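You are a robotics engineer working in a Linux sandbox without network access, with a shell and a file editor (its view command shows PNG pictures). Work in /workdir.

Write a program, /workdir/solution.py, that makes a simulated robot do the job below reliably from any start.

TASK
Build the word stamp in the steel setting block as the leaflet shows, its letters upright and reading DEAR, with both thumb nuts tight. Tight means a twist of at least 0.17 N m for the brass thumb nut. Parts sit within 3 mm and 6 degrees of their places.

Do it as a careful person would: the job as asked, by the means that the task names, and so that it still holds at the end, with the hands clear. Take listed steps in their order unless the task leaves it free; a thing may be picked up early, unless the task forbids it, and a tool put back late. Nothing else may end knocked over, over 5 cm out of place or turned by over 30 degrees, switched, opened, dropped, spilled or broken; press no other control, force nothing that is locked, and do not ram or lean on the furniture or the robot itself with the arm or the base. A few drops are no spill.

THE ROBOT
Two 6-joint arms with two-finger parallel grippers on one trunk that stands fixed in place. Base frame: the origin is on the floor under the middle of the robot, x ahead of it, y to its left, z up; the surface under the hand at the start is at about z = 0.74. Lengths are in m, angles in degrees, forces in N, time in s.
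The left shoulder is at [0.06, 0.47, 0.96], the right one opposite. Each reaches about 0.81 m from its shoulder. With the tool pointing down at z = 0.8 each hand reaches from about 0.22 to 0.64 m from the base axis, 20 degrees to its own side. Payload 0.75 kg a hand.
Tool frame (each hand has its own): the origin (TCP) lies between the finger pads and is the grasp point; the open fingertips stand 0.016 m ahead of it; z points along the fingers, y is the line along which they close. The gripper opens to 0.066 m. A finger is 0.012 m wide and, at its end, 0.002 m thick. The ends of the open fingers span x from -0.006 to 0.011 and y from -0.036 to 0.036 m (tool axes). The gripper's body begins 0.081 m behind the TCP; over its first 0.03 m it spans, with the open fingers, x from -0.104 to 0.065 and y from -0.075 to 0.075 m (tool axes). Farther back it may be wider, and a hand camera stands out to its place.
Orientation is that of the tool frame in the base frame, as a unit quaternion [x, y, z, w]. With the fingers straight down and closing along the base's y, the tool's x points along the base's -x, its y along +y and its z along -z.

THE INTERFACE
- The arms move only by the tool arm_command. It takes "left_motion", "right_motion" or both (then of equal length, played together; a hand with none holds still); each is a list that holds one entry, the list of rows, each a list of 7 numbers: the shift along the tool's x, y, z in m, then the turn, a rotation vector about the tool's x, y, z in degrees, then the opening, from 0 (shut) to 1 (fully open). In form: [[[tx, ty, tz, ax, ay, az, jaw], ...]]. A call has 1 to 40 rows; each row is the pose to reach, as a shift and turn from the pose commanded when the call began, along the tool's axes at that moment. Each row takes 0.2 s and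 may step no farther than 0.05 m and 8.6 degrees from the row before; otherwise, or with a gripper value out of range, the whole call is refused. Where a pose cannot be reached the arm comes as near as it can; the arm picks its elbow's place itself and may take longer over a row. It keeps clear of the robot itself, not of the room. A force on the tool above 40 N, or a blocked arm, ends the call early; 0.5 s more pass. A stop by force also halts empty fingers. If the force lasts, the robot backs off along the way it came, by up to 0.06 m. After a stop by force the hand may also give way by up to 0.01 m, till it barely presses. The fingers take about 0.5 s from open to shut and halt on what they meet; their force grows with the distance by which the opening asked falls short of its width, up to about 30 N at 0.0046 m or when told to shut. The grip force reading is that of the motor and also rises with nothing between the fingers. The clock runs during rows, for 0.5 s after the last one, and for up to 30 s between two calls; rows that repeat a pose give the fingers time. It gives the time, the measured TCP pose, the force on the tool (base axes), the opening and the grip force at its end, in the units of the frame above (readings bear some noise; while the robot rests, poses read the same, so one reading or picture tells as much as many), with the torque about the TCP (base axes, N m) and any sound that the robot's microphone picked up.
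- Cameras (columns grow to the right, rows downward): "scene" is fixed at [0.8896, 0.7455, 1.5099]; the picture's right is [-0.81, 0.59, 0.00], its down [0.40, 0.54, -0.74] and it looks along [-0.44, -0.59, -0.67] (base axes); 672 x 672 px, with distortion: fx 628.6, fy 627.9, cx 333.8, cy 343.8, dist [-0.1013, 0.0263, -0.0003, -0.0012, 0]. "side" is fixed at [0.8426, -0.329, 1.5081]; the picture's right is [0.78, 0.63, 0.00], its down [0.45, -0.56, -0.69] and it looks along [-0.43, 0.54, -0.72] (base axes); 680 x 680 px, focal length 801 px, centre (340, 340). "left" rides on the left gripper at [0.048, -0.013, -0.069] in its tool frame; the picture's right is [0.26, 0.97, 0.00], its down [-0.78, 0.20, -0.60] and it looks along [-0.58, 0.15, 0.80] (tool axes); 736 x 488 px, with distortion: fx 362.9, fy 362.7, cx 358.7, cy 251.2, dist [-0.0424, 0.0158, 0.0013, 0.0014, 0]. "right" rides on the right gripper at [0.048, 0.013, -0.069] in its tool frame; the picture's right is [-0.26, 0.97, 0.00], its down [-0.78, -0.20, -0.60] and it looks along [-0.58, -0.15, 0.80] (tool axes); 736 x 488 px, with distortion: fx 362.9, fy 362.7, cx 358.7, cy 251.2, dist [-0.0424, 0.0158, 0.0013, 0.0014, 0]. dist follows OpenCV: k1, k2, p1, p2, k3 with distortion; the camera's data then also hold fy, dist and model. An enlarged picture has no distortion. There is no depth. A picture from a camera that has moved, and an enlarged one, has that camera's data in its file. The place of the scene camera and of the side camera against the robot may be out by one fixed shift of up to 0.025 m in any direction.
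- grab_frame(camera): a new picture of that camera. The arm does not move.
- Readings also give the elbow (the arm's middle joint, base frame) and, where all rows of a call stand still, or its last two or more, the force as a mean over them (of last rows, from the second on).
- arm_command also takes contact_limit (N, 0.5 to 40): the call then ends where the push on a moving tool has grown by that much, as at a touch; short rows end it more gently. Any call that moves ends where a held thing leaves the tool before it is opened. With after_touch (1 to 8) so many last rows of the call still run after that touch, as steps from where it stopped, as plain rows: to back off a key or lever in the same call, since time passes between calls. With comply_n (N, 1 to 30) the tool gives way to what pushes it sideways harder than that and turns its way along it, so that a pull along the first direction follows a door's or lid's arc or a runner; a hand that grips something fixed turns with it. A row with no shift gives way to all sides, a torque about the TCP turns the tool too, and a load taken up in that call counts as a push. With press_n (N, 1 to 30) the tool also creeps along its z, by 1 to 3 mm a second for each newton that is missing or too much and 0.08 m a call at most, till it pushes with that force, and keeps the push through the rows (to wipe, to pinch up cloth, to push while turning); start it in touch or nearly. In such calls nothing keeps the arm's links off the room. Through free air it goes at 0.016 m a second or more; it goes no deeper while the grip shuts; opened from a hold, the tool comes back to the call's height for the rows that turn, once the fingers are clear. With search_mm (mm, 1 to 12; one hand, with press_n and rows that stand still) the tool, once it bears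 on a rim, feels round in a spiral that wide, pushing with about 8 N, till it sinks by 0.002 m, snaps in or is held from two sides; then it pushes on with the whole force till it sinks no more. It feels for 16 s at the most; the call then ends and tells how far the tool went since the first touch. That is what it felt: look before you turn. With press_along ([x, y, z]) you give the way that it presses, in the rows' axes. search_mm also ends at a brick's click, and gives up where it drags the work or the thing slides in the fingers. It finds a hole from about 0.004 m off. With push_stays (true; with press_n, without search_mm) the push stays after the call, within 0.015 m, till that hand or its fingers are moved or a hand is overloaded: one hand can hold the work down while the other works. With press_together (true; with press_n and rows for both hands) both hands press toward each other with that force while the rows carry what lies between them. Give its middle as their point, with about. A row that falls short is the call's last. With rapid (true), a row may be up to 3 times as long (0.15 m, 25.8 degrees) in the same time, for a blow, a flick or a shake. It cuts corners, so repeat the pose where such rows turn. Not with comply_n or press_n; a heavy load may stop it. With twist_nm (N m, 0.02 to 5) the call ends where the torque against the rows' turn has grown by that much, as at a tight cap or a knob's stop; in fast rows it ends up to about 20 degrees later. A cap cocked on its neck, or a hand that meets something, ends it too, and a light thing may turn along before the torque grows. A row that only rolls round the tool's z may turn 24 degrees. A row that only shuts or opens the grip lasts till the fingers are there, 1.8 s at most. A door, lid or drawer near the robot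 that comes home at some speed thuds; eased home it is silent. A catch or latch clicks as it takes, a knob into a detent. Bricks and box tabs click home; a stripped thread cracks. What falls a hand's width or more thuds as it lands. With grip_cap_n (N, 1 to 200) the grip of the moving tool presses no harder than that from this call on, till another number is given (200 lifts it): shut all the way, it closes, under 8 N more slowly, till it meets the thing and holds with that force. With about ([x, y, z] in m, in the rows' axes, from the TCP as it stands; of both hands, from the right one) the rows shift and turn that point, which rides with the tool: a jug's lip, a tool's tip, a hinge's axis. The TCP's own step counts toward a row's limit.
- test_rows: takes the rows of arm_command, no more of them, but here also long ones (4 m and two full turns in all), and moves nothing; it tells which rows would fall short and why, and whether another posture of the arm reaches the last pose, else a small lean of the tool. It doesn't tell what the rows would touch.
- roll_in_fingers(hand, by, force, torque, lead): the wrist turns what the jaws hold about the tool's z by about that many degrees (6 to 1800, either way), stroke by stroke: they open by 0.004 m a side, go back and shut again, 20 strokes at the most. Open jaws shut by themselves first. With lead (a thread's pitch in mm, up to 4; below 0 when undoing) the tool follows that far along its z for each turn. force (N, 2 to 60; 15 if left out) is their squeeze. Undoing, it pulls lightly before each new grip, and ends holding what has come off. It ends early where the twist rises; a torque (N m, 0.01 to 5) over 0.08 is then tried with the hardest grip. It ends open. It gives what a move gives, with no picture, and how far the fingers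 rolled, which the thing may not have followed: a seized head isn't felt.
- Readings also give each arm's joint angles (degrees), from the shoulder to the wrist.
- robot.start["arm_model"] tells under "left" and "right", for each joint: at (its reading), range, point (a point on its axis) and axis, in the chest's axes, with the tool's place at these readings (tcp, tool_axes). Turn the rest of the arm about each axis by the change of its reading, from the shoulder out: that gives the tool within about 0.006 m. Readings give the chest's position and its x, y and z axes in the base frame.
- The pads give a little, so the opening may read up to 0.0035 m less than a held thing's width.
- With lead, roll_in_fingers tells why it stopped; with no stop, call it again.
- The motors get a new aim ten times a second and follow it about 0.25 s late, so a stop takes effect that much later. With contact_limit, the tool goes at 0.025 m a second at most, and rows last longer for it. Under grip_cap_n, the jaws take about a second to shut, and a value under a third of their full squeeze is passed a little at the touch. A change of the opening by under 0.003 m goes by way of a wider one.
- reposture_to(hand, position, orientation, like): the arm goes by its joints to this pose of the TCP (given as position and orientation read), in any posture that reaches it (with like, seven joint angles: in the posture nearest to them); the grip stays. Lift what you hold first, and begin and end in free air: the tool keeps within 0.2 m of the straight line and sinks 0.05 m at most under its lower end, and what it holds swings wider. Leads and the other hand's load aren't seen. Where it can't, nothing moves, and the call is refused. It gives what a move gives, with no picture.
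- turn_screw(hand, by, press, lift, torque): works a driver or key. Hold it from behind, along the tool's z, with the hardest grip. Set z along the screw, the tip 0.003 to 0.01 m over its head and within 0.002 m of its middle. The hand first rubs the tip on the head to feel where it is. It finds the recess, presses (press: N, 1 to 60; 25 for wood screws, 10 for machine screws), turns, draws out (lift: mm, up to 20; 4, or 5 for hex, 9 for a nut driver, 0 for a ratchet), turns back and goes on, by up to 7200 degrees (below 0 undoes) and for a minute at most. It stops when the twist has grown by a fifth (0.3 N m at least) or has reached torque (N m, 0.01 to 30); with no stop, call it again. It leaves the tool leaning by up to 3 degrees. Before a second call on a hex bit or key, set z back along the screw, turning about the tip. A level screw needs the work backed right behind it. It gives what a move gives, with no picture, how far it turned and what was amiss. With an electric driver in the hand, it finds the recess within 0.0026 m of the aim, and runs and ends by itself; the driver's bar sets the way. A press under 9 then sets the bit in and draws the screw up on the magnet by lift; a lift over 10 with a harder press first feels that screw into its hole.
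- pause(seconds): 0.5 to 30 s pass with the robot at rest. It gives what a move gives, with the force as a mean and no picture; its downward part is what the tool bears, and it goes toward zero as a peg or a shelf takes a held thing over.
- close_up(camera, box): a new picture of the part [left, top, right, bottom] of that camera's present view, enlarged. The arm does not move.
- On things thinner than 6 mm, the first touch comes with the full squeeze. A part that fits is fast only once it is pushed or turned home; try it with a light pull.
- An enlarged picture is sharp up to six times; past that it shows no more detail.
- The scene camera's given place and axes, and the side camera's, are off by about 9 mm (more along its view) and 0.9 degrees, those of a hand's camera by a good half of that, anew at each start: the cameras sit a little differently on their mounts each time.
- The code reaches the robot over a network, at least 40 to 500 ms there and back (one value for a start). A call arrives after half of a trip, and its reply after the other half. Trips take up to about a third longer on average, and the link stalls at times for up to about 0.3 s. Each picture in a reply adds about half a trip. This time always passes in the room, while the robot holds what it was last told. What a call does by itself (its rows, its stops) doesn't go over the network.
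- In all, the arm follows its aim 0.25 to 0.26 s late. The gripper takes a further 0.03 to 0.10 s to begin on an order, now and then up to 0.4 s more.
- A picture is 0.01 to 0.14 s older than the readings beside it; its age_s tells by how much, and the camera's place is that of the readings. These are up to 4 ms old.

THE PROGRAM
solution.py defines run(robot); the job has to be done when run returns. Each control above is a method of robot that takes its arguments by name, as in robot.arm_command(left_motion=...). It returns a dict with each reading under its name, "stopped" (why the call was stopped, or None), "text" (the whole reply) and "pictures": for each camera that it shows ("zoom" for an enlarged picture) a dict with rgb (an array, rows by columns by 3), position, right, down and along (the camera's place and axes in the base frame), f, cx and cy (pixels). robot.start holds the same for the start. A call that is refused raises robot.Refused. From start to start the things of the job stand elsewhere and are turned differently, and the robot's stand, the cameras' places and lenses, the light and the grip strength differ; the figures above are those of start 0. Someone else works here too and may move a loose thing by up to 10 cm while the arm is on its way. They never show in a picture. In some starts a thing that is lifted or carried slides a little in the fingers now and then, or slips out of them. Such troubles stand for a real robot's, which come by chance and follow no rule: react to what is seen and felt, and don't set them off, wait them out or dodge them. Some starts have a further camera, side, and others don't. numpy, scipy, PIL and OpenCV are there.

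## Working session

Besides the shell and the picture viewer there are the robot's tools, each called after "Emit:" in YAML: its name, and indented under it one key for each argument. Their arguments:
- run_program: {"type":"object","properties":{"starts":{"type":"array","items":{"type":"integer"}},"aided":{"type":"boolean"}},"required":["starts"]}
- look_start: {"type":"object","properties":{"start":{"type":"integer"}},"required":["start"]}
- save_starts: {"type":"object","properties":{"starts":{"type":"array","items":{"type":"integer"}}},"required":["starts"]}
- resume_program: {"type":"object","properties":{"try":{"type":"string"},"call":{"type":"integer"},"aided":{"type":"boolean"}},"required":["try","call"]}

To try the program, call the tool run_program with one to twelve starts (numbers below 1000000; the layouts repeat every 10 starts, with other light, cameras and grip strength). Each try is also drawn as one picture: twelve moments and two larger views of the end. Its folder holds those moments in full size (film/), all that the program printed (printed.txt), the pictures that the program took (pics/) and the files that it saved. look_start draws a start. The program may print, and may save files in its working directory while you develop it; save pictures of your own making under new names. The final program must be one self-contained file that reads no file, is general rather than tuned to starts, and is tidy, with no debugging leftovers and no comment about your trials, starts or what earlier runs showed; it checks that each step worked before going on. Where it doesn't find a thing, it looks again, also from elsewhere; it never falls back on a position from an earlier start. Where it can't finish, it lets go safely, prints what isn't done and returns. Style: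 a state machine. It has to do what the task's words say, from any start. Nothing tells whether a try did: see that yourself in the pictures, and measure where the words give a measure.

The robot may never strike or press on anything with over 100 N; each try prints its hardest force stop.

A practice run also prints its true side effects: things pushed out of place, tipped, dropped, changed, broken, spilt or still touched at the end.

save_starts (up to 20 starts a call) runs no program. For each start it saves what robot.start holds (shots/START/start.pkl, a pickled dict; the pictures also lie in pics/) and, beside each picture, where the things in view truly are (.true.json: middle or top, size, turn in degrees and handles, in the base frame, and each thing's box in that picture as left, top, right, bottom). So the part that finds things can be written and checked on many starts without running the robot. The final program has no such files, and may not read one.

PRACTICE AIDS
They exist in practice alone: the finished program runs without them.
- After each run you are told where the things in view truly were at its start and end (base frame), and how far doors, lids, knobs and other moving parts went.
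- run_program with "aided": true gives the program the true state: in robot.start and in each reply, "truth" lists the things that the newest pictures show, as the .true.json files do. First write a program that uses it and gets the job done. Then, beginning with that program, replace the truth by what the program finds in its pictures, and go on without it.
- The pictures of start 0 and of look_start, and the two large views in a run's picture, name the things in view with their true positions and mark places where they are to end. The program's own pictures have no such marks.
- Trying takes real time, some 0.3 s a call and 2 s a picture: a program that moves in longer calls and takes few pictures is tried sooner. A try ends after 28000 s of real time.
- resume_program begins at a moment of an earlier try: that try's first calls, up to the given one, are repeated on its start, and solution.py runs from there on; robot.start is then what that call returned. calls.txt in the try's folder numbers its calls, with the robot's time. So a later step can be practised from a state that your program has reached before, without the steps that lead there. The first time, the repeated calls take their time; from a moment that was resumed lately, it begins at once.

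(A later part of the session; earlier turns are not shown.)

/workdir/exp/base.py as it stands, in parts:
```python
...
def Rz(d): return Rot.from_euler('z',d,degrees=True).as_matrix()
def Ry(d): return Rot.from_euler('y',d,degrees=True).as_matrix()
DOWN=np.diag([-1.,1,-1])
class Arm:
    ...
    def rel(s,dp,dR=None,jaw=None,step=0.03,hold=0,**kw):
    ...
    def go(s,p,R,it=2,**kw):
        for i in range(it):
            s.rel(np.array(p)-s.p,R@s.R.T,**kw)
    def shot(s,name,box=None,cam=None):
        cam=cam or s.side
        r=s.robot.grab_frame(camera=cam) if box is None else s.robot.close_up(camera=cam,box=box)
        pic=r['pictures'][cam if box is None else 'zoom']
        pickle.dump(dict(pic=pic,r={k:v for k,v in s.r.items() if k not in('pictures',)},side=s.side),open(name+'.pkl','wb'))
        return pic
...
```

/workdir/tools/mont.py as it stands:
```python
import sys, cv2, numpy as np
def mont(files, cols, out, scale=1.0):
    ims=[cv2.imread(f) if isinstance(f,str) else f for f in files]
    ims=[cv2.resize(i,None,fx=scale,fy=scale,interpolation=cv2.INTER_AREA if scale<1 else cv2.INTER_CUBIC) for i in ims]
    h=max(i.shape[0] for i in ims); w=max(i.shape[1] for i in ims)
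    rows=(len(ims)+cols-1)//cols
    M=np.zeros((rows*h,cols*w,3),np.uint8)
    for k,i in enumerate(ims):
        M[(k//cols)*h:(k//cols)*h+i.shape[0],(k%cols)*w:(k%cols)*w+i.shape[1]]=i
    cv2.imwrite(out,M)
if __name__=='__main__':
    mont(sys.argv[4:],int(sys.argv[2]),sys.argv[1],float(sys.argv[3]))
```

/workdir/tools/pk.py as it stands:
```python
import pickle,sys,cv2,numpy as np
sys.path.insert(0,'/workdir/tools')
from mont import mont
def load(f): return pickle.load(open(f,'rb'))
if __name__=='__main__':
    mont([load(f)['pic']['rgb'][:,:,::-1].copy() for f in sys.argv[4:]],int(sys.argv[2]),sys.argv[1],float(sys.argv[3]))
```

Emit:
run_program:
  starts: [11,21]

```text
start 11: the program crashed; ended at 129 s after 94 calls; force stops 0; side effects: none; picture: runs/005_start11/film.png
truly, at the start (base frame, m): steel setting block middle [0.456, 0.107, 0.748], turned -94.0 degrees; letter frame middle [0.28, -0.066, 0.765], turned -71.0 degrees; letter block middle [0.45, -0.036, 0.756], turned 113.0 degrees; letter block middle [0.439, 0.237, 0.756], turned -27.0 degrees; letter block middle [0.49, 0.248, 0.756], turned -174.0 degrees; letter block middle [0.44, 0.286, 0.756], turned -19.0 degrees; red stamp handle middle [0.308, 0.11, 0.768], turned -100.0 degrees; brass thumb nut middle [0.319, 0.267, 0.747], turned -33.0 degrees; brass thumb nut middle [0.372, 0.214, 0.747], turned -50.0 degrees; stamp leaflet middle [0.378, 0.535, 0.873], turned -89.0 degrees; used-up tape core middle [0.545, 0.27, 0.749], turned 90.0 degrees; ink pad lid middle [0.571, 0.36, 0.743], turned to 178.0 degrees (shut 0.0, open 178.0); white end cap middle [0.315, -0.165, 0.75], turned 90.0 degrees; paste tub middle [0.58, 0.48, 0.755], turned 90.0 degrees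; teal cipher disc middle [0.39, -0.155, 0.746], turned 12.0 degrees; ink pad middle [0.646, 0.36, 0.746], turned 90.0 degrees
truly, at the end (base frame, m): steel setting block middle [0.456, 0.107, 0.748], turned -94.0 degrees; letter frame middle [0.28, -0.066, 0.765], turned -71.0 degrees; letter block middle [0.45, -0.036, 0.756], turned 113.0 degrees; letter block middle [0.439, 0.237, 0.756], turned -27.0 degrees; letter block middle [0.49, 0.248, 0.756], turned -174.0 degrees; letter block middle [0.44, 0.286, 0.756], turned -19.0 degrees; red stamp handle middle [0.308, 0.11, 0.768], turned -100.0 degrees; brass thumb nut middle [0.319, 0.267, 0.747], turned -33.0 degrees; brass thumb nut middle [0.372, 0.214, 0.747], turned -50.0 degrees; tape spool middle [0.617, 0.111, 0.784], turned 160.0 degrees; tape roll middle [0.621, 0.11, 0.783], turned 160.0 degrees; colored pencil middle [0.621, 0.027, 0.827], turned 89.0 degrees; colored pencil middle [0.621, 0.019, 0.826], turned 90.0 degrees; pencil middle [0.621, 0.01, 0.827], turned 91.0 degrees; tape dispenser middle [0.618, 0.111, 0.768], turned 160.0 degrees; pencil pot middle [0.639, 0.019, 0.788], turned 90.0 degrees
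truly, parts that move: ink pad lid turns from 0 (shut) to 178 (open) degrees: 178 at the start, 178 to 178 on the way, 178 at the end
-0.2] [0.04, 0.11, -0.01]
4 1 [ 0.01 -0.88 -0.42  0.03 -0.46  0.05] [-2.6  1.9 -0.3] [-0.01, 0.04, 0.03]
4 0.5 [ 0.01 -0.88 -0.32  0.03 -0.26  0.05] [ 0.5 -0.3 -0.9] [0.08, 0.14, 0.0]
4 0 [ 0.01 -0.88 -0.32  0.03 -0.26  0.05] [ 2.6 -2.1  1.2] [0.07, 0.16, 0.01]
4 -3 [ 0.01 -0.88 -0.32 -0.07 -0.26  0.05] [1.7 0.  0.2] [0.11, 0.12, -0.01]
4 -3 [ 0.01 -0.88 -0.42 -0.07 -0.06  0.05] [ 2.1 -1.5  1.3] [0.1, 0.1, 0.04]
4 0 [ 0.01 -0.88 -0.72 -0.07  0.44  0.05] [ 4.1 -3.5 -1.4] [-0.12, -0.14, 0.02]
5 3 [ 0.01 -0.88 -0.92 -0.07  0.44  0.25] [ 0.  -0.3 -0.5] [-0.08, -0.1, 0.0]
5 3 [ 0.01 -0.88 -0.92 -0.07  0.44  0.25] [ 0.3  0.2 -1.1] [-0.11, -0.09, -0.01]
5 3.3 [ 0.01 -0.88 -0.92 -0.07  0.44  0.15] [-0.7 -0.8  0.1] [-0.11, -0.11, 0.02]
5 3.6 [ 0.01 -0.78 -0.92 -0.07  0.44  0.15] [ 0.5 -1.3  0.1] [-0.03, 0.03, -0.03]
5 3 [ 0.01 -0.78 -0.92 -0.07  0.44 -0.15] [1.1 0.1 0.1] [-0.04, -0.01, 0.04]
5 2.5 [ 0.01 -0.78 -0.92  0.03  0.44 -0.35] [ 1.  -0.9  0.2] [-0.07, -0.01, 0.05]
5 2 [ 0.01 -0.78 -0.92  0.03  0.34 -0.35] [ 0.7 -0.6  1.2] [-0.09, -0.04, 0.03]
5 1.5 [ 0.01 -0.78 -0.92  0.03  0.34 -0.25] [-2.3  2.1 -1.9] [-0.14, -0.1, 0.03]
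5 1 [ 0.01 -0.78 -0.82  0.03  0.24 -0.15] [-3.5  1.9  0.2] [-0.1, -0.05, 0.01]
5 0.5 [ 0.01 -0.78 -0.52  0.03  0.14 -0.35] [-3.8  3.1 -1.1] [-0.14, -0.06, 0.01]
5 0 [ 0.01 -0.78 -0.52  0.03  0.14 -0.35] [ 1.9 -2.   0.2] [0.09, 0.1, 0.04]
5 -3 [ 0.01 -0.78 -0.52  0.03  0.14 -0.25] [-2.   2.3  0. ] [-0.12, -0.1, 0.02]
5 -3 [ 0.01 -0.78 -0.52  0.03  0.04 -0.25] [-1.5  1.   0.6] [-0.07, -0.09, 0.03]
5 0 [ 0.01 -0.78 -0.52  0.03  0.04 -0.05] [ 2.  -0.8  1.1] [0.05, 0.07, -0.01]
Traceback (most recent call last):
  File "solution.py", line 91, in run
    cmd(q0+rng.uniform(-1,1,6)*[1.5,2.5,2.5,1.5,1.5,1.5],1+k%3,hold=(k%2)*3)
    ~~~^^^^^^^^^^^^^^^^^^^^^^^^^^^^^^^^^^^^^^^^^^^^^^^^^^^^^^^^^^^^^^^^^^^^^
  File "solution.py", line 83, in cmd
    A.r=robot.arm_command(left_motion=[rows+[rows[-1]]*hold]); Tc=K.fk(q); qc=q.copy()
        ~~~~~~~~~~~~~~~~~^^^^^^^^^^^^^^^^^^^^^^^^^^^^^^^^^^^^
Refused: row 1 steps farther than a row can; nothing moved

start 21: the program crashed; ended at 97 s after 94 calls; force stops 0; side effects: none; picture: runs/005_start21/film.png
truly, at the start (base frame, m): steel setting block middle [0.456, 0.107, 0.748], turned -94.0 degrees; letter frame middle [0.28, -0.066, 0.765], turned -71.0 degrees; letter block middle [0.45, -0.036, 0.756], turned 113.0 degrees; letter block middle [0.439, 0.237, 0.756], turned -27.0 degrees; letter block middle [0.49, 0.248, 0.756], turned -174.0 degrees; letter block middle [0.44, 0.286, 0.756], turned -19.0 degrees; red stamp handle middle [0.308, 0.11, 0.768], turned -100.0 degrees; brass thumb nut middle [0.319, 0.267, 0.747], turned -33.0 degrees; brass thumb nut middle [0.372, 0.214, 0.747], turned -50.0 degrees; white end cap middle [0.315, -0.165, 0.75], turned 90.0 degrees; stamp leaflet middle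 [0.378, 0.535, 0.873], turned -89.0 degrees; teal cipher disc middle [0.39, -0.155, 0.746], turned 12.0 degrees; used-up tape core middle [0.545, 0.27, 0.749], turned 90.0 degrees; steel knurled nut middle [0.312, -0.24, 0.747], turned 90.0 degrees; ink pad lid middle [0.571, 0.36, 0.743], turned to 178.0 degrees (shut 0.0, open 178.0); yellow cipher disc middle [0.47, -0.155, 0.746], turned 137.0 degrees
truly, at the end (base frame, m): steel setting block middle [0.456, 0.107, 0.748], turned -94.0 degrees; letter frame middle [0.28, -0.066, 0.765], turned -71.0 degrees; letter block middle [0.45, -0.036, 0.756], turned 113.0 degrees; letter block middle [0.439, 0.237, 0.756], turned -27.0 degrees; letter block middle [0.49, 0.248, 0.756], turned -174.0 degrees; letter block middle [0.44, 0.286, 0.756], turned -19.0 degrees; red stamp handle middle [0.308, 0.11, 0.768], turned -100.0 degrees; brass thumb nut middle [0.319, 0.267, 0.747], turned -33.0 degrees; brass thumb nut middle [0.372, 0.214, 0.747], turned -50.0 degrees; tape spool middle [0.617, 0.111, 0.784], turned 160.0 degrees; tape roll middle [0.621, 0.11, 0.783], turned 160.0 degrees; colored pencil middle [0.621, 0.027, 0.827], turned 89.0 degrees; colored pencil middle [0.621, 0.019, 0.826], turned 90.0 degrees; pencil middle [0.621, 0.01, 0.827], turned 91.0 degrees; tape dispenser middle [0.618, 0.111, 0.768], turned 160.0 degrees; pencil pot middle [0.639, 0.019, 0.788], turned 90.0 degrees
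truly, parts that move: ink pad lid turns from 0 (shut) to 178 (open) degrees: 178 at the start, 178 to 178 on the way, 178 at the end
1.7 -0.1] [0.0, 0.06, -0.02]
4 1 [ 0.01 -0.87 -0.47  0.03 -0.23  0.05] [-0.7  1.2 -0.1] [0.03, 0.04, 0.02]
4 0.5 [ 0.01 -0.87 -0.47  0.03 -0.43  0.05] [-2.3  2.7  0.1] [0.1, 0.13, 0.03]
4 0 [ 0.01 -0.87 -0.47  0.03 -0.13  0.05] [ 1.7 -1.2  0.6] [0.07, 0.12, 0.0]
4 -3 [ 0.01 -0.87 -0.47 -0.17 -0.23  0.05] [-0.8  0.7  0.5] [0.16, 0.11, -0.04]
4 -3 [ 0.01 -0.87 -0.47 -0.17 -0.23  0.05] [-1.6  2.4 -0.1] [0.01, 0.06, 0.02]
4 0 [ 0.01 -0.87 -0.37 -0.07  0.27  0.05] [-0.8  0.8 -0.3] [-0.12, -0.09, 0.02]
5 3 [ 0.01 -0.87 -0.37 -0.07  0.07  0.45] [ 0.2 -2.3  1.2] [0.07, 0.1, -0.01]
5 3 [ 0.01 -0.87 -0.37 -0.07  0.07  0.35] [-0.3  0.5 -1.1] [0.01, 0.02, -0.03]
5 3.3 [ 0.01 -0.87 -0.37 -0.07  0.07  0.55] [-0.4  0.3 -0.7] [-0.02, -0.03, 0.0]
5 3.6 [ 0.01 -0.87 -0.37 -0.07  0.07  0.15] [-1.8  1.5  0.2] [-0.07, -0.11, -0.03]
5 3 [ 0.01 -0.87 -0.77 -0.07  0.37 -0.05] [ 3.9 -4.1  0. ] [0.06, 0.14, 0.0]
5 2.5 [ 0.01 -0.87 -0.77 -0.07  0.37 -0.25] [ 1.4 -1.6  0. ] [-0.02, 0.08, 0.0]
5 2 [ 0.01 -0.87 -0.77 -0.07  0.37 -0.25] [ 1.3 -1.2 -0.5] [-0.03, 0.06, -0.01]
5 1.5 [ 0.01 -0.87 -0.77 -0.07  0.37 -0.35] [ 1.2 -0.9 -0.9] [-0.02, 0.0, 0.01]
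5 1 [ 0.01 -0.87 -0.77 -0.07  0.37 -0.25] [ 1.2 -1.7  0.2] [0.0, 0.06, 0.05]
5 0.5 [ 0.01 -0.87 -0.77 -0.07  0.37 -0.25] [ 0.9 -1.9  0.6] [-0.01, 0.06, 0.01]
5 0 [ 0.01 -0.87 -0.87 -0.07  0.37 -0.25] [ 1.3 -1.8  0.6] [0.01, 0.01, -0.01]
5 -3 [ 0.01 -0.87 -0.77 -0.07  0.37 -0.45] [-2.9  2.1 -0.4] [-0.12, -0.03, 0.03]
5 -3 [ 0.01 -0.87 -0.77 -0.07  0.37 -0.15] [-3.1  1.5 -1.7] [-0.1, -0.03, 0.04]
5 0 [ 0.01 -0.87 -0.77 -0.07  0.37  0.35] [ 1.  -1.5  0.5] [0.04, 0.04, -0.02]
Traceback (most recent call last):
  File "solution.py", line 91, in run
    cmd(q0+rng.uniform(-1,1,6)*[1.5,2.5,2.5,1.5,1.5,1.5],1+k%3,hold=(k%2)*3)
    ~~~^^^^^^^^^^^^^^^^^^^^^^^^^^^^^^^^^^^^^^^^^^^^^^^^^^^^^^^^^^^^^^^^^^^^^
  File "solution.py", line 83, in cmd
    A.r=robot.arm_command(left_motion=[rows+[rows[-1]]*hold]); Tc=K.fk(q); qc=q.copy()
        ~~~~~~~~~~~~~~~~~^^^^^^^^^^^^^^^^^^^^^^^^^^^^^^^^^^^^
Refused: row 1 steps farther than a row can; nothing moved
```

```bash
cd /workdir; for s in 11 21; do grep -E '^[0-5] ' runs/005_start$s/printed.txt | head -70 | sed 's/\] \[/|/g; s/[][]//g' | awk -F'|' '{print $1 "|" $2}' | tr -s ' ' > /tmp/p$s; done; paste /tmp/p11 /tmp/p21 | column -t -s$'\t' | head -48; head -4 runs/005_start11/printed.txt; sed -n 4,9p runs/005_start11/calls.txt;  sed -n 4,9p runs/005_start21/calls.txt
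```

```text
clock: 5.1
left_position: [0.4525, 0.1124, 0.8622]
left_orientation: [-0.004, 1.0, 0.009, -0.01]
left_ft_force: [-5.1, 5.0, 0.6]
4 6.5 s arm_command
5 7.8 s arm_command
6 9.2 s arm_command
7 10.5 s arm_command
8 11.8 s arm_command
9 13.2 s arm_command
4 5.7 s arm_command
5 6.7 s arm_command
6 7.7 s arm_command
7 8.7 s arm_command
8 9.7 s arm_command
9 10.7 s arm_commandbash: column: command not found
```

```bash
cd /workdir; paste /tmp/p11 /tmp/p21 | head -44
```

```text
0 3 -0.09 -0.28 -1.02 -0.07 -0.06 -0.15|-4.6 3.9 0.9	0 3 -0.19 -0.37 -0.87 -0.07 -0.03 -0.05|-3.2 2.6 0.2
0 3 -0.09 -0.28 -1.02 -0.07 0.04 -0.15|-4.3 3.2 0.8	0 3 -0.19 -0.37 -0.87 -0.07 -0.03 -0.05|-2.5 2.6 0.9
0 3.3 0.21 -0.38 -0.92 0.03 0.04 -0.05|-4.5 4.3 0.9	0 3.3 0.11 -0.37 -0.87 -0.07 0.07 -0.15|-2.4 3.3 0.4
0 3.6 0.21 -0.38 -0.82 0.03 0.14 -0.05|-3.9 4.6 -0.5	0 3.6 0.21 -0.77 -0.57 -0.07 0.07 -0.15|-4.6 5.6 -0.3
0 3 -0.09 -0.48 -0.72 0.03 0.04 0.05|-5. 5.2 -0.4	0 3 -0.09 -0.87 -0.67 -0.07 0.17 0.05|-3. 3.6 -0.6
0 2.5 -0.19 -0.58 -0.42 0.03 -0.26 0.05|-4.7 6.1 -1. 	0 2.5 -0.09 -0.87 -0.57 0.03 0.07 0.05|0.1 0.3 1.1
0 2 -0.09 -0.68 -0.52 0.03 0.24 0.05|-0.2 0. 0.3	0 2 0.01 -0.87 -0.67 0.03 0.27 0.15| 3.4 -2.9 0.3
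0 1.5 -0.19 -0.68 -0.52 0.03 0.14 0.05|-2.1 2.2 0.8	0 1.5 -0.09 -0.87 -0.57 0.03 -0.13 0.25|-5.3 4.1 -0.3
0 1 -0.09 -0.68 -0.52 0.03 0.14 0.05|-2.9 2.5 1. 	0 1 -0.09 -0.87 -0.47 0.03 -0.13 0.25|-1.7 1.2 0.5
0 0.5 -0.09 -0.78 -0.22 0.03 -0.26 0.05|-4.1 4.9 0.2	0 0.5 -0.09 -0.97 -0.37 0.03 -0.13 0.25|-2.1 1.3 0.5
0 0 0.01 -0.78 -0.32 0.03 0.14 0.15|-0.9 0.1 0.6	0 0 -0.19 -0.97 -0.37 0.03 -0.13 0.25|-1.1 1.5 0. 
0 -3 0.01 -0.88 -0.22 0.03 0.04 -0.05|-0.7 -0.6 0.3	0 -3 0.11 -0.97 -0.27 0.03 -0.13 0.05|-0.9 0.4 0.2
0 -3 0.01 -0.88 -0.22 0.03 0.04 -0.05|-0.3 -0.5 0.9	0 -3 0.11 -0.97 -0.27 0.03 -0.13 0.05| 0.2 -1.1 1.4
0 0 -0.09 -0.78 -0.22 0.03 -0.16 -0.05|-3. 1.5 -0.6	0 0 -0.09 -0.97 -0.47 0.03 -0.13 -0.05| 1.3 -1.5 0.1
1 3 -0.09 -0.38 -0.12 0.13 -0.16 -0.15| 0.1 -0.4 0.9	1 3 -0.09 -0.47 -0.47 0.13 -0.03 -0.05|-2.6 2.1 0.4
1 3 -0.09 -0.38 -0.12 0.13 -0.16 -0.15|-0.6 0.9 1.6	1 3 -0.09 -0.47 -0.47 0.13 -0.03 -0.05|-2.8 2.7 1.2
1 3.3 -0.09 -0.28 -0.12 0.13 0.04 -0.15|0.9 0.5 2.6	1 3.3 -0.09 -0.17 -0.47 0.13 0.17 -0.05| 0.1 -1.4 1.1
1 3.6 -0.09 -0.78 -0.12 0.13 -0.16 -0.15|-3.2 3.5 -0.3	1 3.6 -0.09 -0.27 -0.47 0.13 0.17 -0.05|-1. 1.5 0.9
1 3 -0.09 -1.38 -0.12 0.13 -0.16 -0.15|-0.8 1.1 -0.4	1 3 -0.09 -0.87 -0.47 0.13 -0.03 -0.05|-2.5 2.2 0. 
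1 2.5 -0.09 -1.88 -0.12 0.13 -0.36 -0.15|-0.2 1. -2.1	1 2.5 -0.09 -1.37 -0.47 0.13 -0.23 -0.05| 0.9 -0.9 -1.1
1 2 -0.09 -2.38 0.38 0.13 -0.56 -0.15|-1.7 1.2 -1.1	1 2 -0.09 -1.87 -0.37 0.13 -0.13 -0.05| 0.5 -1.1 -1.4
1 1.5 0.01 -2.28 0.18 -0.07 -0.26 0.15| 6.2 -6.4 -1. 	1 1.5 0.01 -2.27 -0.27 -0.07 -0.23 0.05| 3.8 -4.3 -2.4
1 1 0.01 -2.48 0.08 -0.07 -0.26 0.15| 5. -5. -1.5	1 1 0.01 -2.27 -0.27 -0.07 -0.13 0.15| 3.2 -3.3 -2.6
1 0.5 0.01 -2.48 0.08 0.03 -0.16 0.15| 4.1 -4.1 -1.4	1 0.5 0.01 -2.47 -0.27 -0.07 -0.13 0.15| 1.4 -0.6 -3.1
1 0 0.01 -2.18 -0.22 0.03 -0.06 0.15| 6. -4.6 -1.9	1 0 0.01 -2.47 -0.27 0.03 -0.33 0.15| 2.6 -1.8 -2.1
1 -3 0.11 -1.88 -0.42 -0.17 0.04 0.35| 6.3 -6.5 -0.8	1 -3 0.11 -2.77 0.13 -0.07 -0.53 0.35| 0.3 0. -2.8
1 -3 0.21 -1.88 -0.52 -0.17 0.14 0.35| 6.3 -5.5 -0.3	1 -3 0.11 -2.67 0.13 -0.07 -0.53 0.35| 2. -2.7 -1.3
1 0 0.11 -0.58 -0.42 -0.07 0.04 0.25|-5.4 5.1 -0.5	1 0 0.11 -0.57 0.13 0.03 -0.23 0.35|-1.5 1.2 0.9
2 3 0.21 -0.68 0.18 -0.07 -0.06 0.25| 1.9 -1.7 0.8	2 3 0.11 -0.67 0.03 0.03 0.07 0.35| 1.8 -1.5 1.6
2 3 0.21 -0.68 -0.12 -0.07 -0.06 0.25| 1.3 -1.7 0.9	2 3 0.11 -0.67 -0.07 0.03 0.07 0.35| 1.2 -1.5 0. 
2 3.3 0.21 -0.78 -0.02 -0.07 -0.16 0.25|-1.7 2. 0.5	2 3.3 0.11 -0.67 0.23 0.03 -0.03 0.35|-0.6 1.4 0.3
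2 3.6 0.21 -0.78 -0.32 -0.07 0.04 0.25| 2.7 -3. 1.1	2 3.6 0.11 -0.67 -0.17 0.03 0.07 0.35| 2.1 -2. 1.3
2 3 0.11 -0.78 -0.82 -0.07 -0.06 0.25|-4.5 3.8 0. 	2 3 0.11 -0.77 -0.67 0.03 -0.03 0.35|-2.8 3. 0.1
2 2.5 0.11 -0.78 -0.82 -0.07 -0.06 0.25|-2.3 2.9 -0.5	2 2.5 0.11 -0.77 -0.47 0.03 -0.13 0.35|-5. 4.3 -0.2
2 2 0.11 -0.78 -0.72 -0.07 -0.06 0.25|-3.5 4.2 -0.3	2 2 0.11 -0.77 -0.67 0.03 0.07 0.35|-0.2 1.1 1.8
2 1.5 0.11 -0.78 -1.22 -0.07 0.14 0.25|-2.5 2.5 -1.2	2 1.5 0.11 -0.77 -0.77 0.03 -0.03 0.35|-2.7 2.9 -0.3
2 1 0.11 -0.78 -1.02 -0.07 0.04 0.25|-4.4 3.6 -0.6	2 1 0.11 -0.77 -0.77 0.03 -0.03 0.35|-0.9 0.7 1.1
2 0.5 0.11 -0.78 -0.62 -0.07 -0.16 0.25|-2.7 3.3 0.2	2 0.5 0.11 -0.77 -0.67 0.03 -0.03 0.25|-3.5 3.8 -1. 
2 0 0.11 -0.78 -0.82 -0.07 -0.16 0.25|-4. 4. -0.2	2 0 0.01 -0.77 -0.57 0.03 -0.23 0.25|-1.2 0.6 0.5
2 -3 0.11 -0.88 -1.12 0.03 0.04 0.25|-4. 3.2 -1.3	2 -3 0.01 -0.87 -0.37 0.13 -0.33 -0.15|-4.9 3.9 -0.7
2 -3 0.11 -0.88 -1.02 0.03 -0.06 0.25|-3.7 2.8 -1. 	2 -3 0.01 -0.87 -0.27 0.13 -0.33 -0.15|-2.7 3. 0.4
2 0 0.11 -0.78 -0.72 0.03 0.24 0.25| 3.6 -2.8 0.5	2 0 0.01 -0.87 -0.07 0.13 -0.03 -0.15| 2.5 -2.9 1.8
3 3 0.11 -0.78 -0.42 0.13 -0.26 0.25|-4.4 4.2 -0.7	3 3 0.01 -0.87 -0.27 0.43 -0.03 0.05| 2.9 -2.2 1.2
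3 3 0.11 -0.78 -0.32 0.13 -0.26 0.25|-5.1 3.8 -0.2	3 3 0.01 -0.87 -0.27 0.33 -0.03 0.05| 1. -1.2 0.8
```

```bash
cd /workdir; mkdir -p src
cat > src/a_geom.py <<'E'
import cv2
import numpy as np
from scipy.spatial import ConvexHull
from scipy.spatial.transform import Rotation

MM = 1e-3
UP = np.array([0.0, 0.0, 1.0])


# ---------------------------------------------------------------- geometry

def pose(rot=None, at=(0, 0, 0)):
    out = np.eye(4)
    if rot is not None:
        out[:3, :3] = rot
    out[:3, 3] = at
    return out


def shift(x=0.0, y=0.0, z=0.0):
    return pose(None, (x, y, z))


def rotation(vector):
    return cv2.Rodrigues(np.asarray(vector, float))[0]


def rotvec(rot):
    return Rotation.from_matrix(rot[:3, :3]).as_rotvec()


def turn(axis, degrees):
    return pose(rotation(np.eye(3)['xyz'.index(axis)] * np.radians(degrees)))


def inv(t):
    return pose(t[:3, :3].T, -t[:3, :3].T @ t[:3, 3])


def apply(t, points):
    return np.asarray(points, float) @ t[:3, :3].T + t[:3, 3]


def unit(v):
    v = np.asarray(v, float)
    return v / np.maximum(np.linalg.norm(v, axis=-1, keepdims=True), 1e-12)


def wrap(degrees, period=360.0):
    return (degrees + period / 2) % period - period / 2


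def yaw_of(t):
    return np.degrees(np.arctan2(t[1, 0] - t[0, 1], t[0, 0] + t[1, 1]))


def angle_between(a, b):
    return np.degrees(np.arccos(np.clip(unit(a) @ unit(b), -1, 1)))


def swing(a, b):
    """The smallest rotation that takes direction a to direction b."""
    axis = np.cross(unit(a), unit(b))
    return rotation(unit(axis) * np.radians(angle_between(a, b)))


def step_of(t):
    """A pose as six numbers: shift and rotation vector."""
    return np.r_[t[:3, 3], rotvec(t)]


def pose_of(step):
    return pose(rotation(step[3:]), step[:3])


class Solid:
    """A convex body, used to tell what hides what."""

    def __init__(self, points):
        self.points = np.asarray(points, float)
        self.planes = np.unique(np.round(ConvexHull(self.points).equations, 6), axis=0)

    def hides(self, eye, points, margin):
        """Which of the points lie behind the body, grown by margin, as seen from eye."""
        at_eye = self.planes[:, :3] @ eye + self.planes[:, 3] - margin
        rate = (points - eye) @ self.planes[:, :3].T
        with np.errstate(divide='ignore', invalid='ignore'):
            cross = -at_eye / rate
        enter = np.where(rate < 0, cross, -np.inf).max(axis=1)
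        leave = np.where(rate >= 0, np.nan_to_num(cross, nan=np.inf), np.inf).min(axis=1)
        return np.maximum(enter, 0) < np.minimum(leave, 1)


def box(x0, x1, y0, y1, z0, z1):
    return Solid([(x * MM, y * MM, z * MM) for x in (x0, x1) for y in (y0, y1) for z in (z0, z1)])


def drum(x, radius, z0, z1, top_radius=None):
    around = np.linspace(0, 2 * np.pi, 16, endpoint=False)
    rings = ((radius, z0), (top_radius or radius, z1))
    return Solid([np.array([x + r * np.cos(a), r * np.sin(a), z]) * MM for r, z in rings for a in around])


def outline(corners, z):
    """The closed chain of edges through corners (x, y) at height z."""
    points = [(x, y, z) for x, y in corners]
    return [(points[i - 1], points[i]) for i in range(len(points))]


def rectangle(length, width, z, x=0.0):
    return outline([(x + i * length / 2, j * width / 2) for i, j in ((-1, -1), (1, -1), (1, 1), (-1, 1))], z)


def uprights(length, width, z0, z1):
    return [((i * length / 2, j * width / 2, z0), (i * length / 2, j * width / 2, z1))
            for i in (-1, 1) for j in (-1, 1)]


class Shape:
    """What a camera can see of a part, given in mm, with the origin in the middle of its foot.

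    lines: straight edges; rings: level circles (x, z, radius); rods: upright round bodies whose
    flanks show (x, radius, z0, z1); balls: (z, radius); solids: convex bodies that hide edges.
    """

    def __init__(self, lines=(), rings=(), rods=(), balls=(), solids=()):
        self.lines = np.array(lines, float).reshape(-1, 2, 3) * MM
        self.rings, self.rods, self.balls = (np.array(v, float) * MM for v in (rings, rods, balls))
        self.solids = list(solids)

    def pieces(self, eye, length):
        """The edges as seen from eye, cut into pieces of about this length: middles and half spans."""
        lines = list(self.lines)
        for x, radius, z0, z1 in self.rods:
            toward = eye[:2] - (x, 0)
            spread = np.arccos(min(1.0, radius / max(np.linalg.norm(toward), 1e-9)))
            for a in np.arctan2(toward[1], toward[0]) + np.array([spread, -spread]):
                lines.append(np.array([(x + radius * np.cos(a), radius * np.sin(a), z) for z in (z0, z1)]))
        circles = [(np.array([x, 0, z]), radius, np.eye(3)[0], np.eye(3)[1]) for x, z, radius in self.rings]
        for z, radius in self.balls:
            toward = eye - (0, 0, z)
            sine = radius / np.linalg.norm(toward)
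            across = unit(np.cross(toward, (0.3, 0.9, 0.1)))
            circles.append(((0, 0, z) + toward * sine ** 2, radius * np.sqrt(1 - sine ** 2),
                            across, np.cross(unit(toward), across)))
        middles, spans = [], []
        for a, b in lines:
            count = max(1, int(round(np.linalg.norm(b - a) / length)))
            middles.append(a + (b - a) * ((np.arange(count) + 0.5) / count)[:, None])
            spans.append(np.tile((b - a) / count * 0.36, (count, 1)))
        for centre, radius, e1, e2 in circles:
            count = max(10, int(round(2 * np.pi * radius / length)))
            a = np.linspace(0, 2 * np.pi, count, endpoint=False)[:, None]
            middles.append(centre + radius * (np.cos(a) * e1 + np.sin(a) * e2))
            spans.append(radius * min(0.12, 2.2 / count) * (np.cos(a) * e2 - np.sin(a) * e1))
        return np.vstack(middles), np.vstack(spans)
E
cat > src/b_vision.py <<'E'


# ---------------------------------------------------------------- pictures and edge fitting

class Picture:
    """One picture with its lens. Points are given in the camera's own frame."""

    def __init__(self, data):
        self.rgb = np.asarray(data['rgb'], np.float32)
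        self.height, self.width = self.rgb.shape[:2]
        self.f = np.array([data['f'], data.get('fy', data['f'])], float)
        self.centre = np.array([data['cx'], data['cy']], float) - 0.5
        self.dist = np.array(data.get('dist', np.zeros(5)), float)
        axes = np.array([data['right'], data['down'], data['along']], float).T
        self.given = pose(Rotation.from_matrix(axes).as_matrix(), data['position'])
        self.smooth = cv2.GaussianBlur(self.rgb, (0, 0), 0.6)
        self.tensors = {}

    def pixels(self, points):
        depth = np.maximum(points[..., 2], 1e-4)
        x, y = points[..., 0] / depth, points[..., 1] / depth
        k1, k2, p1, p2, k3 = self.dist
        r2 = np.minimum(x * x + y * y, 2.5)
        gain = 1 + r2 * (k1 + r2 * (k2 + r2 * k3))
        u = x * gain + 2 * p1 * x * y + p2 * (r2 + 2 * x * x)
        v = y * gain + 2 * p2 * x * y + p1 * (r2 + 2 * y * y)
        return np.stack([u, v], axis=-1) * self.f + self.centre

    def rays(self, pixels):
        lens = np.array([[self.f[0], 0, self.centre[0]], [0, self.f[1], self.centre[1]], [0, 0, 1]])
        flat = cv2.undistortPoints(np.asarray(pixels, float).reshape(-1, 1, 2), lens, self.dist)[:, 0]
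        return np.c_[flat, np.ones(len(flat))]

    def inside(self, pixels, margin=3):
        u, v = pixels[..., 0], pixels[..., 1]
        return (u > margin) & (u < self.width - 1 - margin) & (v > margin) & (v < self.height - 1 - margin)

    def sample(self, pixels, image=None):
        grid = np.asarray(pixels, np.float32)
        flat = grid.reshape(grid.shape[0], -1, 2)
        image = self.smooth if image is None else image
        out = cv2.remap(image, flat, None, cv2.INTER_LINEAR, borderMode=cv2.BORDER_REPLICATE)
        return out.reshape(grid.shape[:-1] + image.shape[2:])


def unhidden(points, bodies):
    """Which points (camera frame) are behind none of bodies: (solids, pose in the camera, margin)."""
    seen = points[:, 2] > 0.01
    for solids, place, margin in bodies:
        back = inv(place)
        local = apply(back, points)
        for solid in solids:
            seen &= ~solid.hides(back[:3, 3], local, margin)
    return seen


class Edges:
    """The visible edge pieces of a shape at a guessed pose, and the steps in the picture near each."""

    def __init__(self, picture, shape, place, others, reach, piece_px=11):
        self.picture = picture
        eye = inv(place)[:3, 3]
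        length = np.clip(piece_px * np.linalg.norm(eye - (0, 0, 0.015)) / picture.f[0], 1.5 * MM, 8 * MM)
        middles, spans = shape.pieces(eye, length)
        bodies = [(shape.solids, place, -0.3 * MM)] + list(others)
        ends = [apply(place, middles + k * spans) for k in (-1, 1)]
        first, last = picture.pixels(ends[0]), picture.pixels(ends[1])
        keep = picture.inside(first) & picture.inside(last) & (np.linalg.norm(last - first, axis=1) > 1.5)
        keep &= unhidden(ends[0], bodies) & unhidden(ends[1], bodies)
        self.index = np.flatnonzero(keep)
        self.points = middles[keep]
        self.count = len(self.points)
        if not self.count:
            return
        self.origin = picture.pixels(apply(place, self.points))
        half = (last - first)[keep] / 2
        self.normal = unit(half[:, ::-1] * (1, -1))
        self.offsets = np.arange(-reach, reach + 0.25, 0.5)
        wide = np.arange(-reach - 1, reach + 1.25, 0.5)
        grid = (self.origin[:, None, None] + wide[None, :, None, None] * self.normal[:, None, None]
                + np.linspace(-1, 1, 7)[None, None, :, None] * half[:, None, None])
        profile = picture.sample(grid).mean(axis=2)
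        step = np.linalg.norm(profile[:, 4:] - profile[:, :-4], axis=2)
        self.step = step / (25 + 0.35 * (profile[:, 4:] + profile[:, :-4]).mean(axis=2) / 2)
        middle, before, after = self.step[:, 1:-1], self.step[:, :-2], self.step[:, 2:]
        peak = (middle > before) & (middle >= after) & (middle > 0.08)
        self.strength = np.where(peak, middle / (middle + 0.35), 0)
        bend = np.minimum(before - 2 * middle + after, -1e-6)
        self.peaks = self.offsets[1:-1] + 0.5 * np.clip(0.5 * (before - after) / bend, -1, 1)

    def moved(self, points):
        """How far along their normals the pieces lie from where they were sought (camera frame)."""
        return ((self.picture.pixels(points) - self.origin) * self.normal).sum(axis=-1)

    def rates(self, place):
        """Pixels along the normals for each of the six small moves of the shape in its own frame."""
        now = self.moved(apply(place, self.points))
        return np.stack([(self.moved(apply(place @ pose_of(d), self.points)) - now) / 1e-5
                         for d in np.eye(6) * 1e-5], axis=1), now

    def match(self, now, sigma):
        """For each piece the way to the likeliest step in the picture, and its weight."""
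        gap = self.peaks - now[:, None]
        score = self.strength / (1 + (gap / sigma) ** 2) ** 2
        best = score.argmax(axis=1)
        rows = np.arange(self.count)
        return gap[rows, best], score[rows, best]
E
cat > tools/dev.py <<'E'
import sys,json,pickle,glob
sys.path.insert(0,'/workdir/tools')
from mont import mont
for f in sorted(glob.glob('/workdir/src/[a-y]_*.py')): exec(compile(open(f).read(),f,'exec'))
np.set_printoptions(precision=3,suppress=True,linewidth=170)
def loadpic(base):
    d=json.load(open(base+'.json')); d['rgb']=cv2.imread(base+'.png')[:,:,::-1]; return Picture(d)
def loadpk(f):
    d=pickle.load(open(f,'rb')); return Picture(d['pic']),d['r']
def truepose(x,y,yaw,z=0.74): return shift(x,y,z)@turn('z',yaw)
def draw(pic,items,scale=1,others=(),img=None):
    im=cv2.resize(pic.rgb[:,:,::-1].astype(np.uint8),None,fx=scale,fy=scale,interpolation=cv2.INTER_CUBIC) if img is None else img
    im=np.ascontiguousarray(im)
    for shape,place in items:
        e=Edges(pic,shape,place,others,3,piece_px=7)
        if not e.count: continue
        g,w=e.match(np.zeros(e.count),1.0)
        for p,ww in zip(e.origin,w):
            cv2.circle(im,tuple(int(round(v*16)) for v in (p+.5)*scale-.5),18,(0,255,0) if ww>0.15 else (255,0,255),-1,cv2.LINE_AA,4)
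    return im
def pnp(pic,obj,px):
    ok,r,t=cv2.solvePnP(np.array(obj,float)*MM,pic.rays(px)[:,:2].copy(),np.eye(3),None,flags=cv2.SOLVEPNP_SQPNP)
    return pose(rotation(r.ravel()),t.ravel())
def hit(pic,place,px,z):
    B=inv(place); d=pic.rays(px)@B[:3,:3].T; o=B[:3,3]
    return (o+d*((z*MM-o[2])/d[:,2])[:,None])/MM
def tri(obs):
    A=np.zeros((3,3));b=np.zeros(3)
    for pic,place,px in obs:
        B=inv(place); d=unit(pic.rays([px])[0]@B[:3,:3].T); M=np.eye(3)-np.outer(d,d); A+=M;b+=M@B[:3,3]
    return np.linalg.solve(A,b)/MM
def height(pic,place,px,xy):
    B=inv(place); d=pic.rays([px])[0]@B[:3,:3].T; o=B[:3,3]/MM
    t=((np.array(xy)-o[:2])@d[:2])/(d[:2]@d[:2]); return o[2]+t*d[2]
E
python3 - <<'E'
exec(open('/workdir/tools/dev.py').read())
from scipy.optimize import least_squares
P='/workdir/runs/002_start16/pics/'
def anchor(pic,T,obj,px):
    # rotation from given camera (small prior), translation free
    X0=inv(pic.given)@T
    f=lambda d: np.r_[(pic.pixels(apply(X0@pose_of(d),np.array(obj)*MM))-px).ravel(), d[3:]/0.015]
    s=least_squares(f,np.zeros(6)); print('res',np.abs(s.fun[:-3]).max().round(2),s.x[:3]*1e3,np.degrees(s.x[3:])); return X0@pose_of(s.x)
fr=loadpic(P+'005_zoom'); bl=loadpic(P+'006_zoom'); ha=loadpic(P+'007_zoom'); f2=loadpic(P+'008_zoom')
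Xb=anchor(bl,truepose(.474,.081,-65),[(-80,31,16),(80,31,16),(80,-31,16),(-80,-31,16)],np.array([(97,201),(621,303),(578,422),(36,312)]))
print('block bottom',height(bl,Xb,(576,461),(80,-31)))
print('pocket top',hit(bl,Xb,[(132,226),(566,315),(537,392),(92,302)],16))
for z in (8,9,10): print('inner',z,hit(bl,Xb,[(196,277),(480,333),(466,374)],z)[:,:2].ravel())
for h in (12,):
  Xf=anchor(fr,truepose(.366,.163,-89),[(-65,19,h),(65,19,h),(65,-19,h),(-65,-19,h)],np.array([(339,184),(671,360),(583,420),(251,238)]))
  print('frame bottom',height(fr,Xf,(583,458),(65,-19)),height(fr,Xf,(251,274),(-65,-19)))
  print('win',hit(fr,Xf,[(375,226),(420,251),(374,279),(329,254),(427,255),(473,279),(427,307),(382,283),(480,283),(526,307),(535,311),(587,340),(541,371),(490,341)],h)[:,:2])
  print('stud foot',hit(fr,Xf,[(320,222),(598,373)],h)); print('top',height(fr,Xf,(319,119),(-54,0)),height(fr,Xf,(600,268),(54,0)),[height(fr,Xf,(319,v),(-54,0)) for v in (134,148,156)])
for h in (10,):
  Xh=anchor(ha,truepose(.292,.038,-107),[(-65,14,h),(65,14,h),(65,-14,h),(-65,-14,h)],np.array([(112,895-680),(332,1135-680),(252,1162-680),(40,919-680)]))
  print('handle bottom',height(ha,Xh,(253,1186-680),(65,-14)),'holes',hit(ha,Xh,[(94,926-680),(273,1127-680)],h))
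E
```

```text
res 0.14 [ -6.202   7.862 -23.591] [-0.116 -0.863  0.814]
block bottom 2.3752621517094212
pocket top [[-66.168  21.537  16.   ]
 [ 66.094  19.578  16.   ]
 [ 66.147 -20.717  16.   ]
 [-66.035 -20.65   16.   ]]
inner 8 [-43.548  13.261  42.612  13.478  43.312  -7.966]
inner 9 [-43.2    11.859  42.849  12.075  43.549  -9.341]
inner 10 [-42.852  10.456  43.086  10.673  43.785 -10.716]
res 0.38 [-10.925   6.901 -27.391] [ 0.431 -0.842  1.547]
frame bottom -1.350832851085329 -1.1918499550085926
win [[-42.127  10.306]
 [-23.632   9.958]
 [-23.904  -9.504]
 [-42.241  -9.319]
 [-20.744   9.863]
 [ -2.721  10.089]
 [ -3.168  -9.197]
 [-20.827  -9.375]
 [  0.114   9.995]
 [ 17.812  10.218]
 [ 21.017  10.516]
 [ 41.23   10.083]
 [ 41.363  -9.889]
 [ 21.227  -9.095]]
stud foot [[-55.546   0.726  12.   ]
 [ 53.802   0.353  12.   ]]
top 49.822724405288795 48.72572758922831 [np.float64(44.544546001231424), np.float64(39.59805515528012), np.float64(36.762690428284486)]
res 1.68 [-14.835   7.246 -32.636] [-0.871  0.124  1.426]
handle bottom 0.8719553900825758 holes [[-53.887   0.185  10.   ]
 [ 54.301   0.027  10.   ]]
```

```bash
cd /workdir; cat exp/base.py > solution.py; cat >> solution.py <<'E'
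def proj(pic,P):
    v=np.array(P)-pic['position']; return pic['cx']+pic['f']*(v@pic['right'])/(v@pic['along']),pic['cy']+pic['f']*(v@pic['down'])/(v@pic['along'])
def run(robot):
    A=Arm(robot,'left'); B=Arm(robot,'right')
    S=robot.start['pictures']
    def gz(name,arm,cam,dz=0.04,half=0.13):
        P=arm.p+[0,0,dz]; u,v=proj(S[cam],P); h=half*S[cam]['f']/np.linalg.norm(P-S[cam]['position'])
        arm.shot(name,[int(max(0,u-h)),int(max(0,v-h)),int(min(671,u+h)),int(min(671,v+h))],cam)
    B.go([0.30,-0.22,1.0],DOWN,it=1)
    A.go([0.36,0.10,0.98],Rz(-40)@DOWN,it=1); gz('g0',A,'side',0.08,0.16); gz('g0t',A,'side',0.01,0.06)
    A.go([0.36,0.10,0.98],Rz(-130)@DOWN,it=1); gz('g1',A,'side',0.08,0.16); gz('g1t',A,'side',0.01,0.06)
    def look(A,name,P,yaw,pitch,dist,zoom):
        R=Rz(yaw)@Ry(pitch)@DOWN; sg=1 if A.side=='left' else -1
        al=R@np.array([-0.58,0.15*sg,0.80]); c=np.array(P)-al*dist
        p=c-R@np.array([0.048,-0.013*sg,-0.069])
        A.go([*A.p[:2],0.9],A.R,it=1); A.go([*p[:2],0.9],R,it=1); A.go(p,R,it=1)
        w=736/zoom/2;h=488/zoom/2
        A.shot(name+'_f'); A.shot(name,[int(359-w),int(251-h),int(359+w),int(251+h)])
    look(A,'fr1',[0.366,0.163,0.76],0,25,0.22,2)
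    for j in (1.0,0.8,0.6,0.45,0.3,0.0):
        A.rel([0,0,0],jaw=j,hold=3); A.shot('jaw%03d'%(j*100)); A.shot('jawz%03d'%(j*100),[190,110,530,336])
    A.rel([0,0,0],jaw=1.0,hold=3)
    look(A,'fr2',[0.366,0.163,0.76],-75,0,0.2,2)
    look(A,'E1',[0.312,0.153,0.76],-100,-10,0.15,4)
    look(A,'R1',[0.501,0.249,0.76],-20,20,0.2,5)
    look(A,'han1',[0.292,0.038,0.76],-70,0,0.2,2)
    look(A,'blk1',[0.474,0.081,0.75],-50,-5,0.2,2)
    A.go([0.3,0.15,1.02],DOWN,it=1)
    look(B,'D1',[0.318,-0.09,0.76],20,20,0.15,4)
    for j in (1.0,0.6,0.3):
        B.rel([0,0,0],jaw=j,hold=3); B.shot('rjaw%03d'%(j*100))
    B.rel([0,0,0],jaw=1.0,hold=3)
    look(B,'nut1',[0.318,-0.163,0.747],20,-20,0.16,5)
E
```

```text
(no output)
```

Emit:
run_program:
  starts: [6]

```text
start 6: the program ran to its end; ended at 69 s after 74 calls; force stops 0; side effects: none; picture: runs/006_start6/film.png
truly, at the start (base frame, m): steel setting block middle [0.474, 0.081, 0.748], turned -65.0 degrees; letter frame middle [0.366, 0.163, 0.765], turned -89.0 degrees; letter block middle [0.318, -0.09, 0.756], turned 80.0 degrees; letter block middle [0.312, 0.153, 0.756], turned -144.0 degrees; letter block middle [0.311, 0.249, 0.756], turned -99.0 degrees; letter block middle [0.501, 0.249, 0.756], turned -115.0 degrees; red stamp handle middle [0.292, 0.038, 0.768], turned -107.0 degrees; brass thumb nut middle [0.368, -0.029, 0.747], turned 172.0 degrees; brass thumb nut middle [0.318, -0.163, 0.747], turned -78.0 degrees; white end cap middle [0.315, -0.215, 0.75], turned 90.0 degrees; teal cipher disc middle [0.39, -0.205, 0.746], turned 12.0 degrees; yellow cipher disc middle [0.47, -0.205, 0.746], turned 137.0 degrees; steel knurled nut middle [0.312, -0.29, 0.747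], turned 90.0 degrees; red cipher disc middle [0.39, -0.285, 0.746], turned -176.0 degrees; pencil middle [0.621, -0.039, 0.827], turned 91.0 degrees; colored pencil middle [0.621, -0.031, 0.826], turned 90.0 degrees
truly, at the end (base frame, m): steel setting block middle [0.474, 0.081, 0.748], turned -65.0 degrees; letter frame middle [0.366, 0.163, 0.765], turned -89.0 degrees; letter block middle [0.318, -0.09, 0.756], turned 80.0 degrees; letter block middle [0.312, 0.153, 0.756], turned -144.0 degrees; letter block middle [0.311, 0.249, 0.756], turned -99.0 degrees; letter block middle [0.501, 0.249, 0.756], turned -115.0 degrees; red stamp handle middle [0.292, 0.038, 0.768], turned -107.0 degrees; brass thumb nut middle [0.368, -0.029, 0.747], turned 172.0 degrees; brass thumb nut middle [0.318, -0.163, 0.747], turned -78.0 degrees; white end cap middle [0.315, -0.215, 0.75], turned 90.0 degrees; steel knurled nut middle [0.312, -0.29, 0.747], turned 90.0 degrees; teal cipher disc middle [0.39, -0.205, 0.746], turned 12.0 degrees; red cipher disc middle [0.39, -0.285, 0.746], turned -176.0 degrees; yellow cipher disc middle [0.47, -0.205, 0.746], turned 137.0 degrees; purple cipher disc middle [0.47, -0.285, 0.746], turned -82.0 degrees; green iron foot middle [0.435, -0.405, 0.81], turned -90.0 degrees
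truly, parts that move: ink pad lid turns from 0 (shut) to 178 (open) degrees: 178 at the start, 178 to 178 on the way, 178 at the end
```

```bash
cd /workdir; R=runs/006_start6; python3 tools/pk.py view/a.png 2 1 $R/{g0,g0t,g1,g1t}.pkl; python3 tools/pk.py view/b.png 2 1 $R/{jaw100,jawz100,jaw045,jawz045}.pkl
```

```text
(no output)
```

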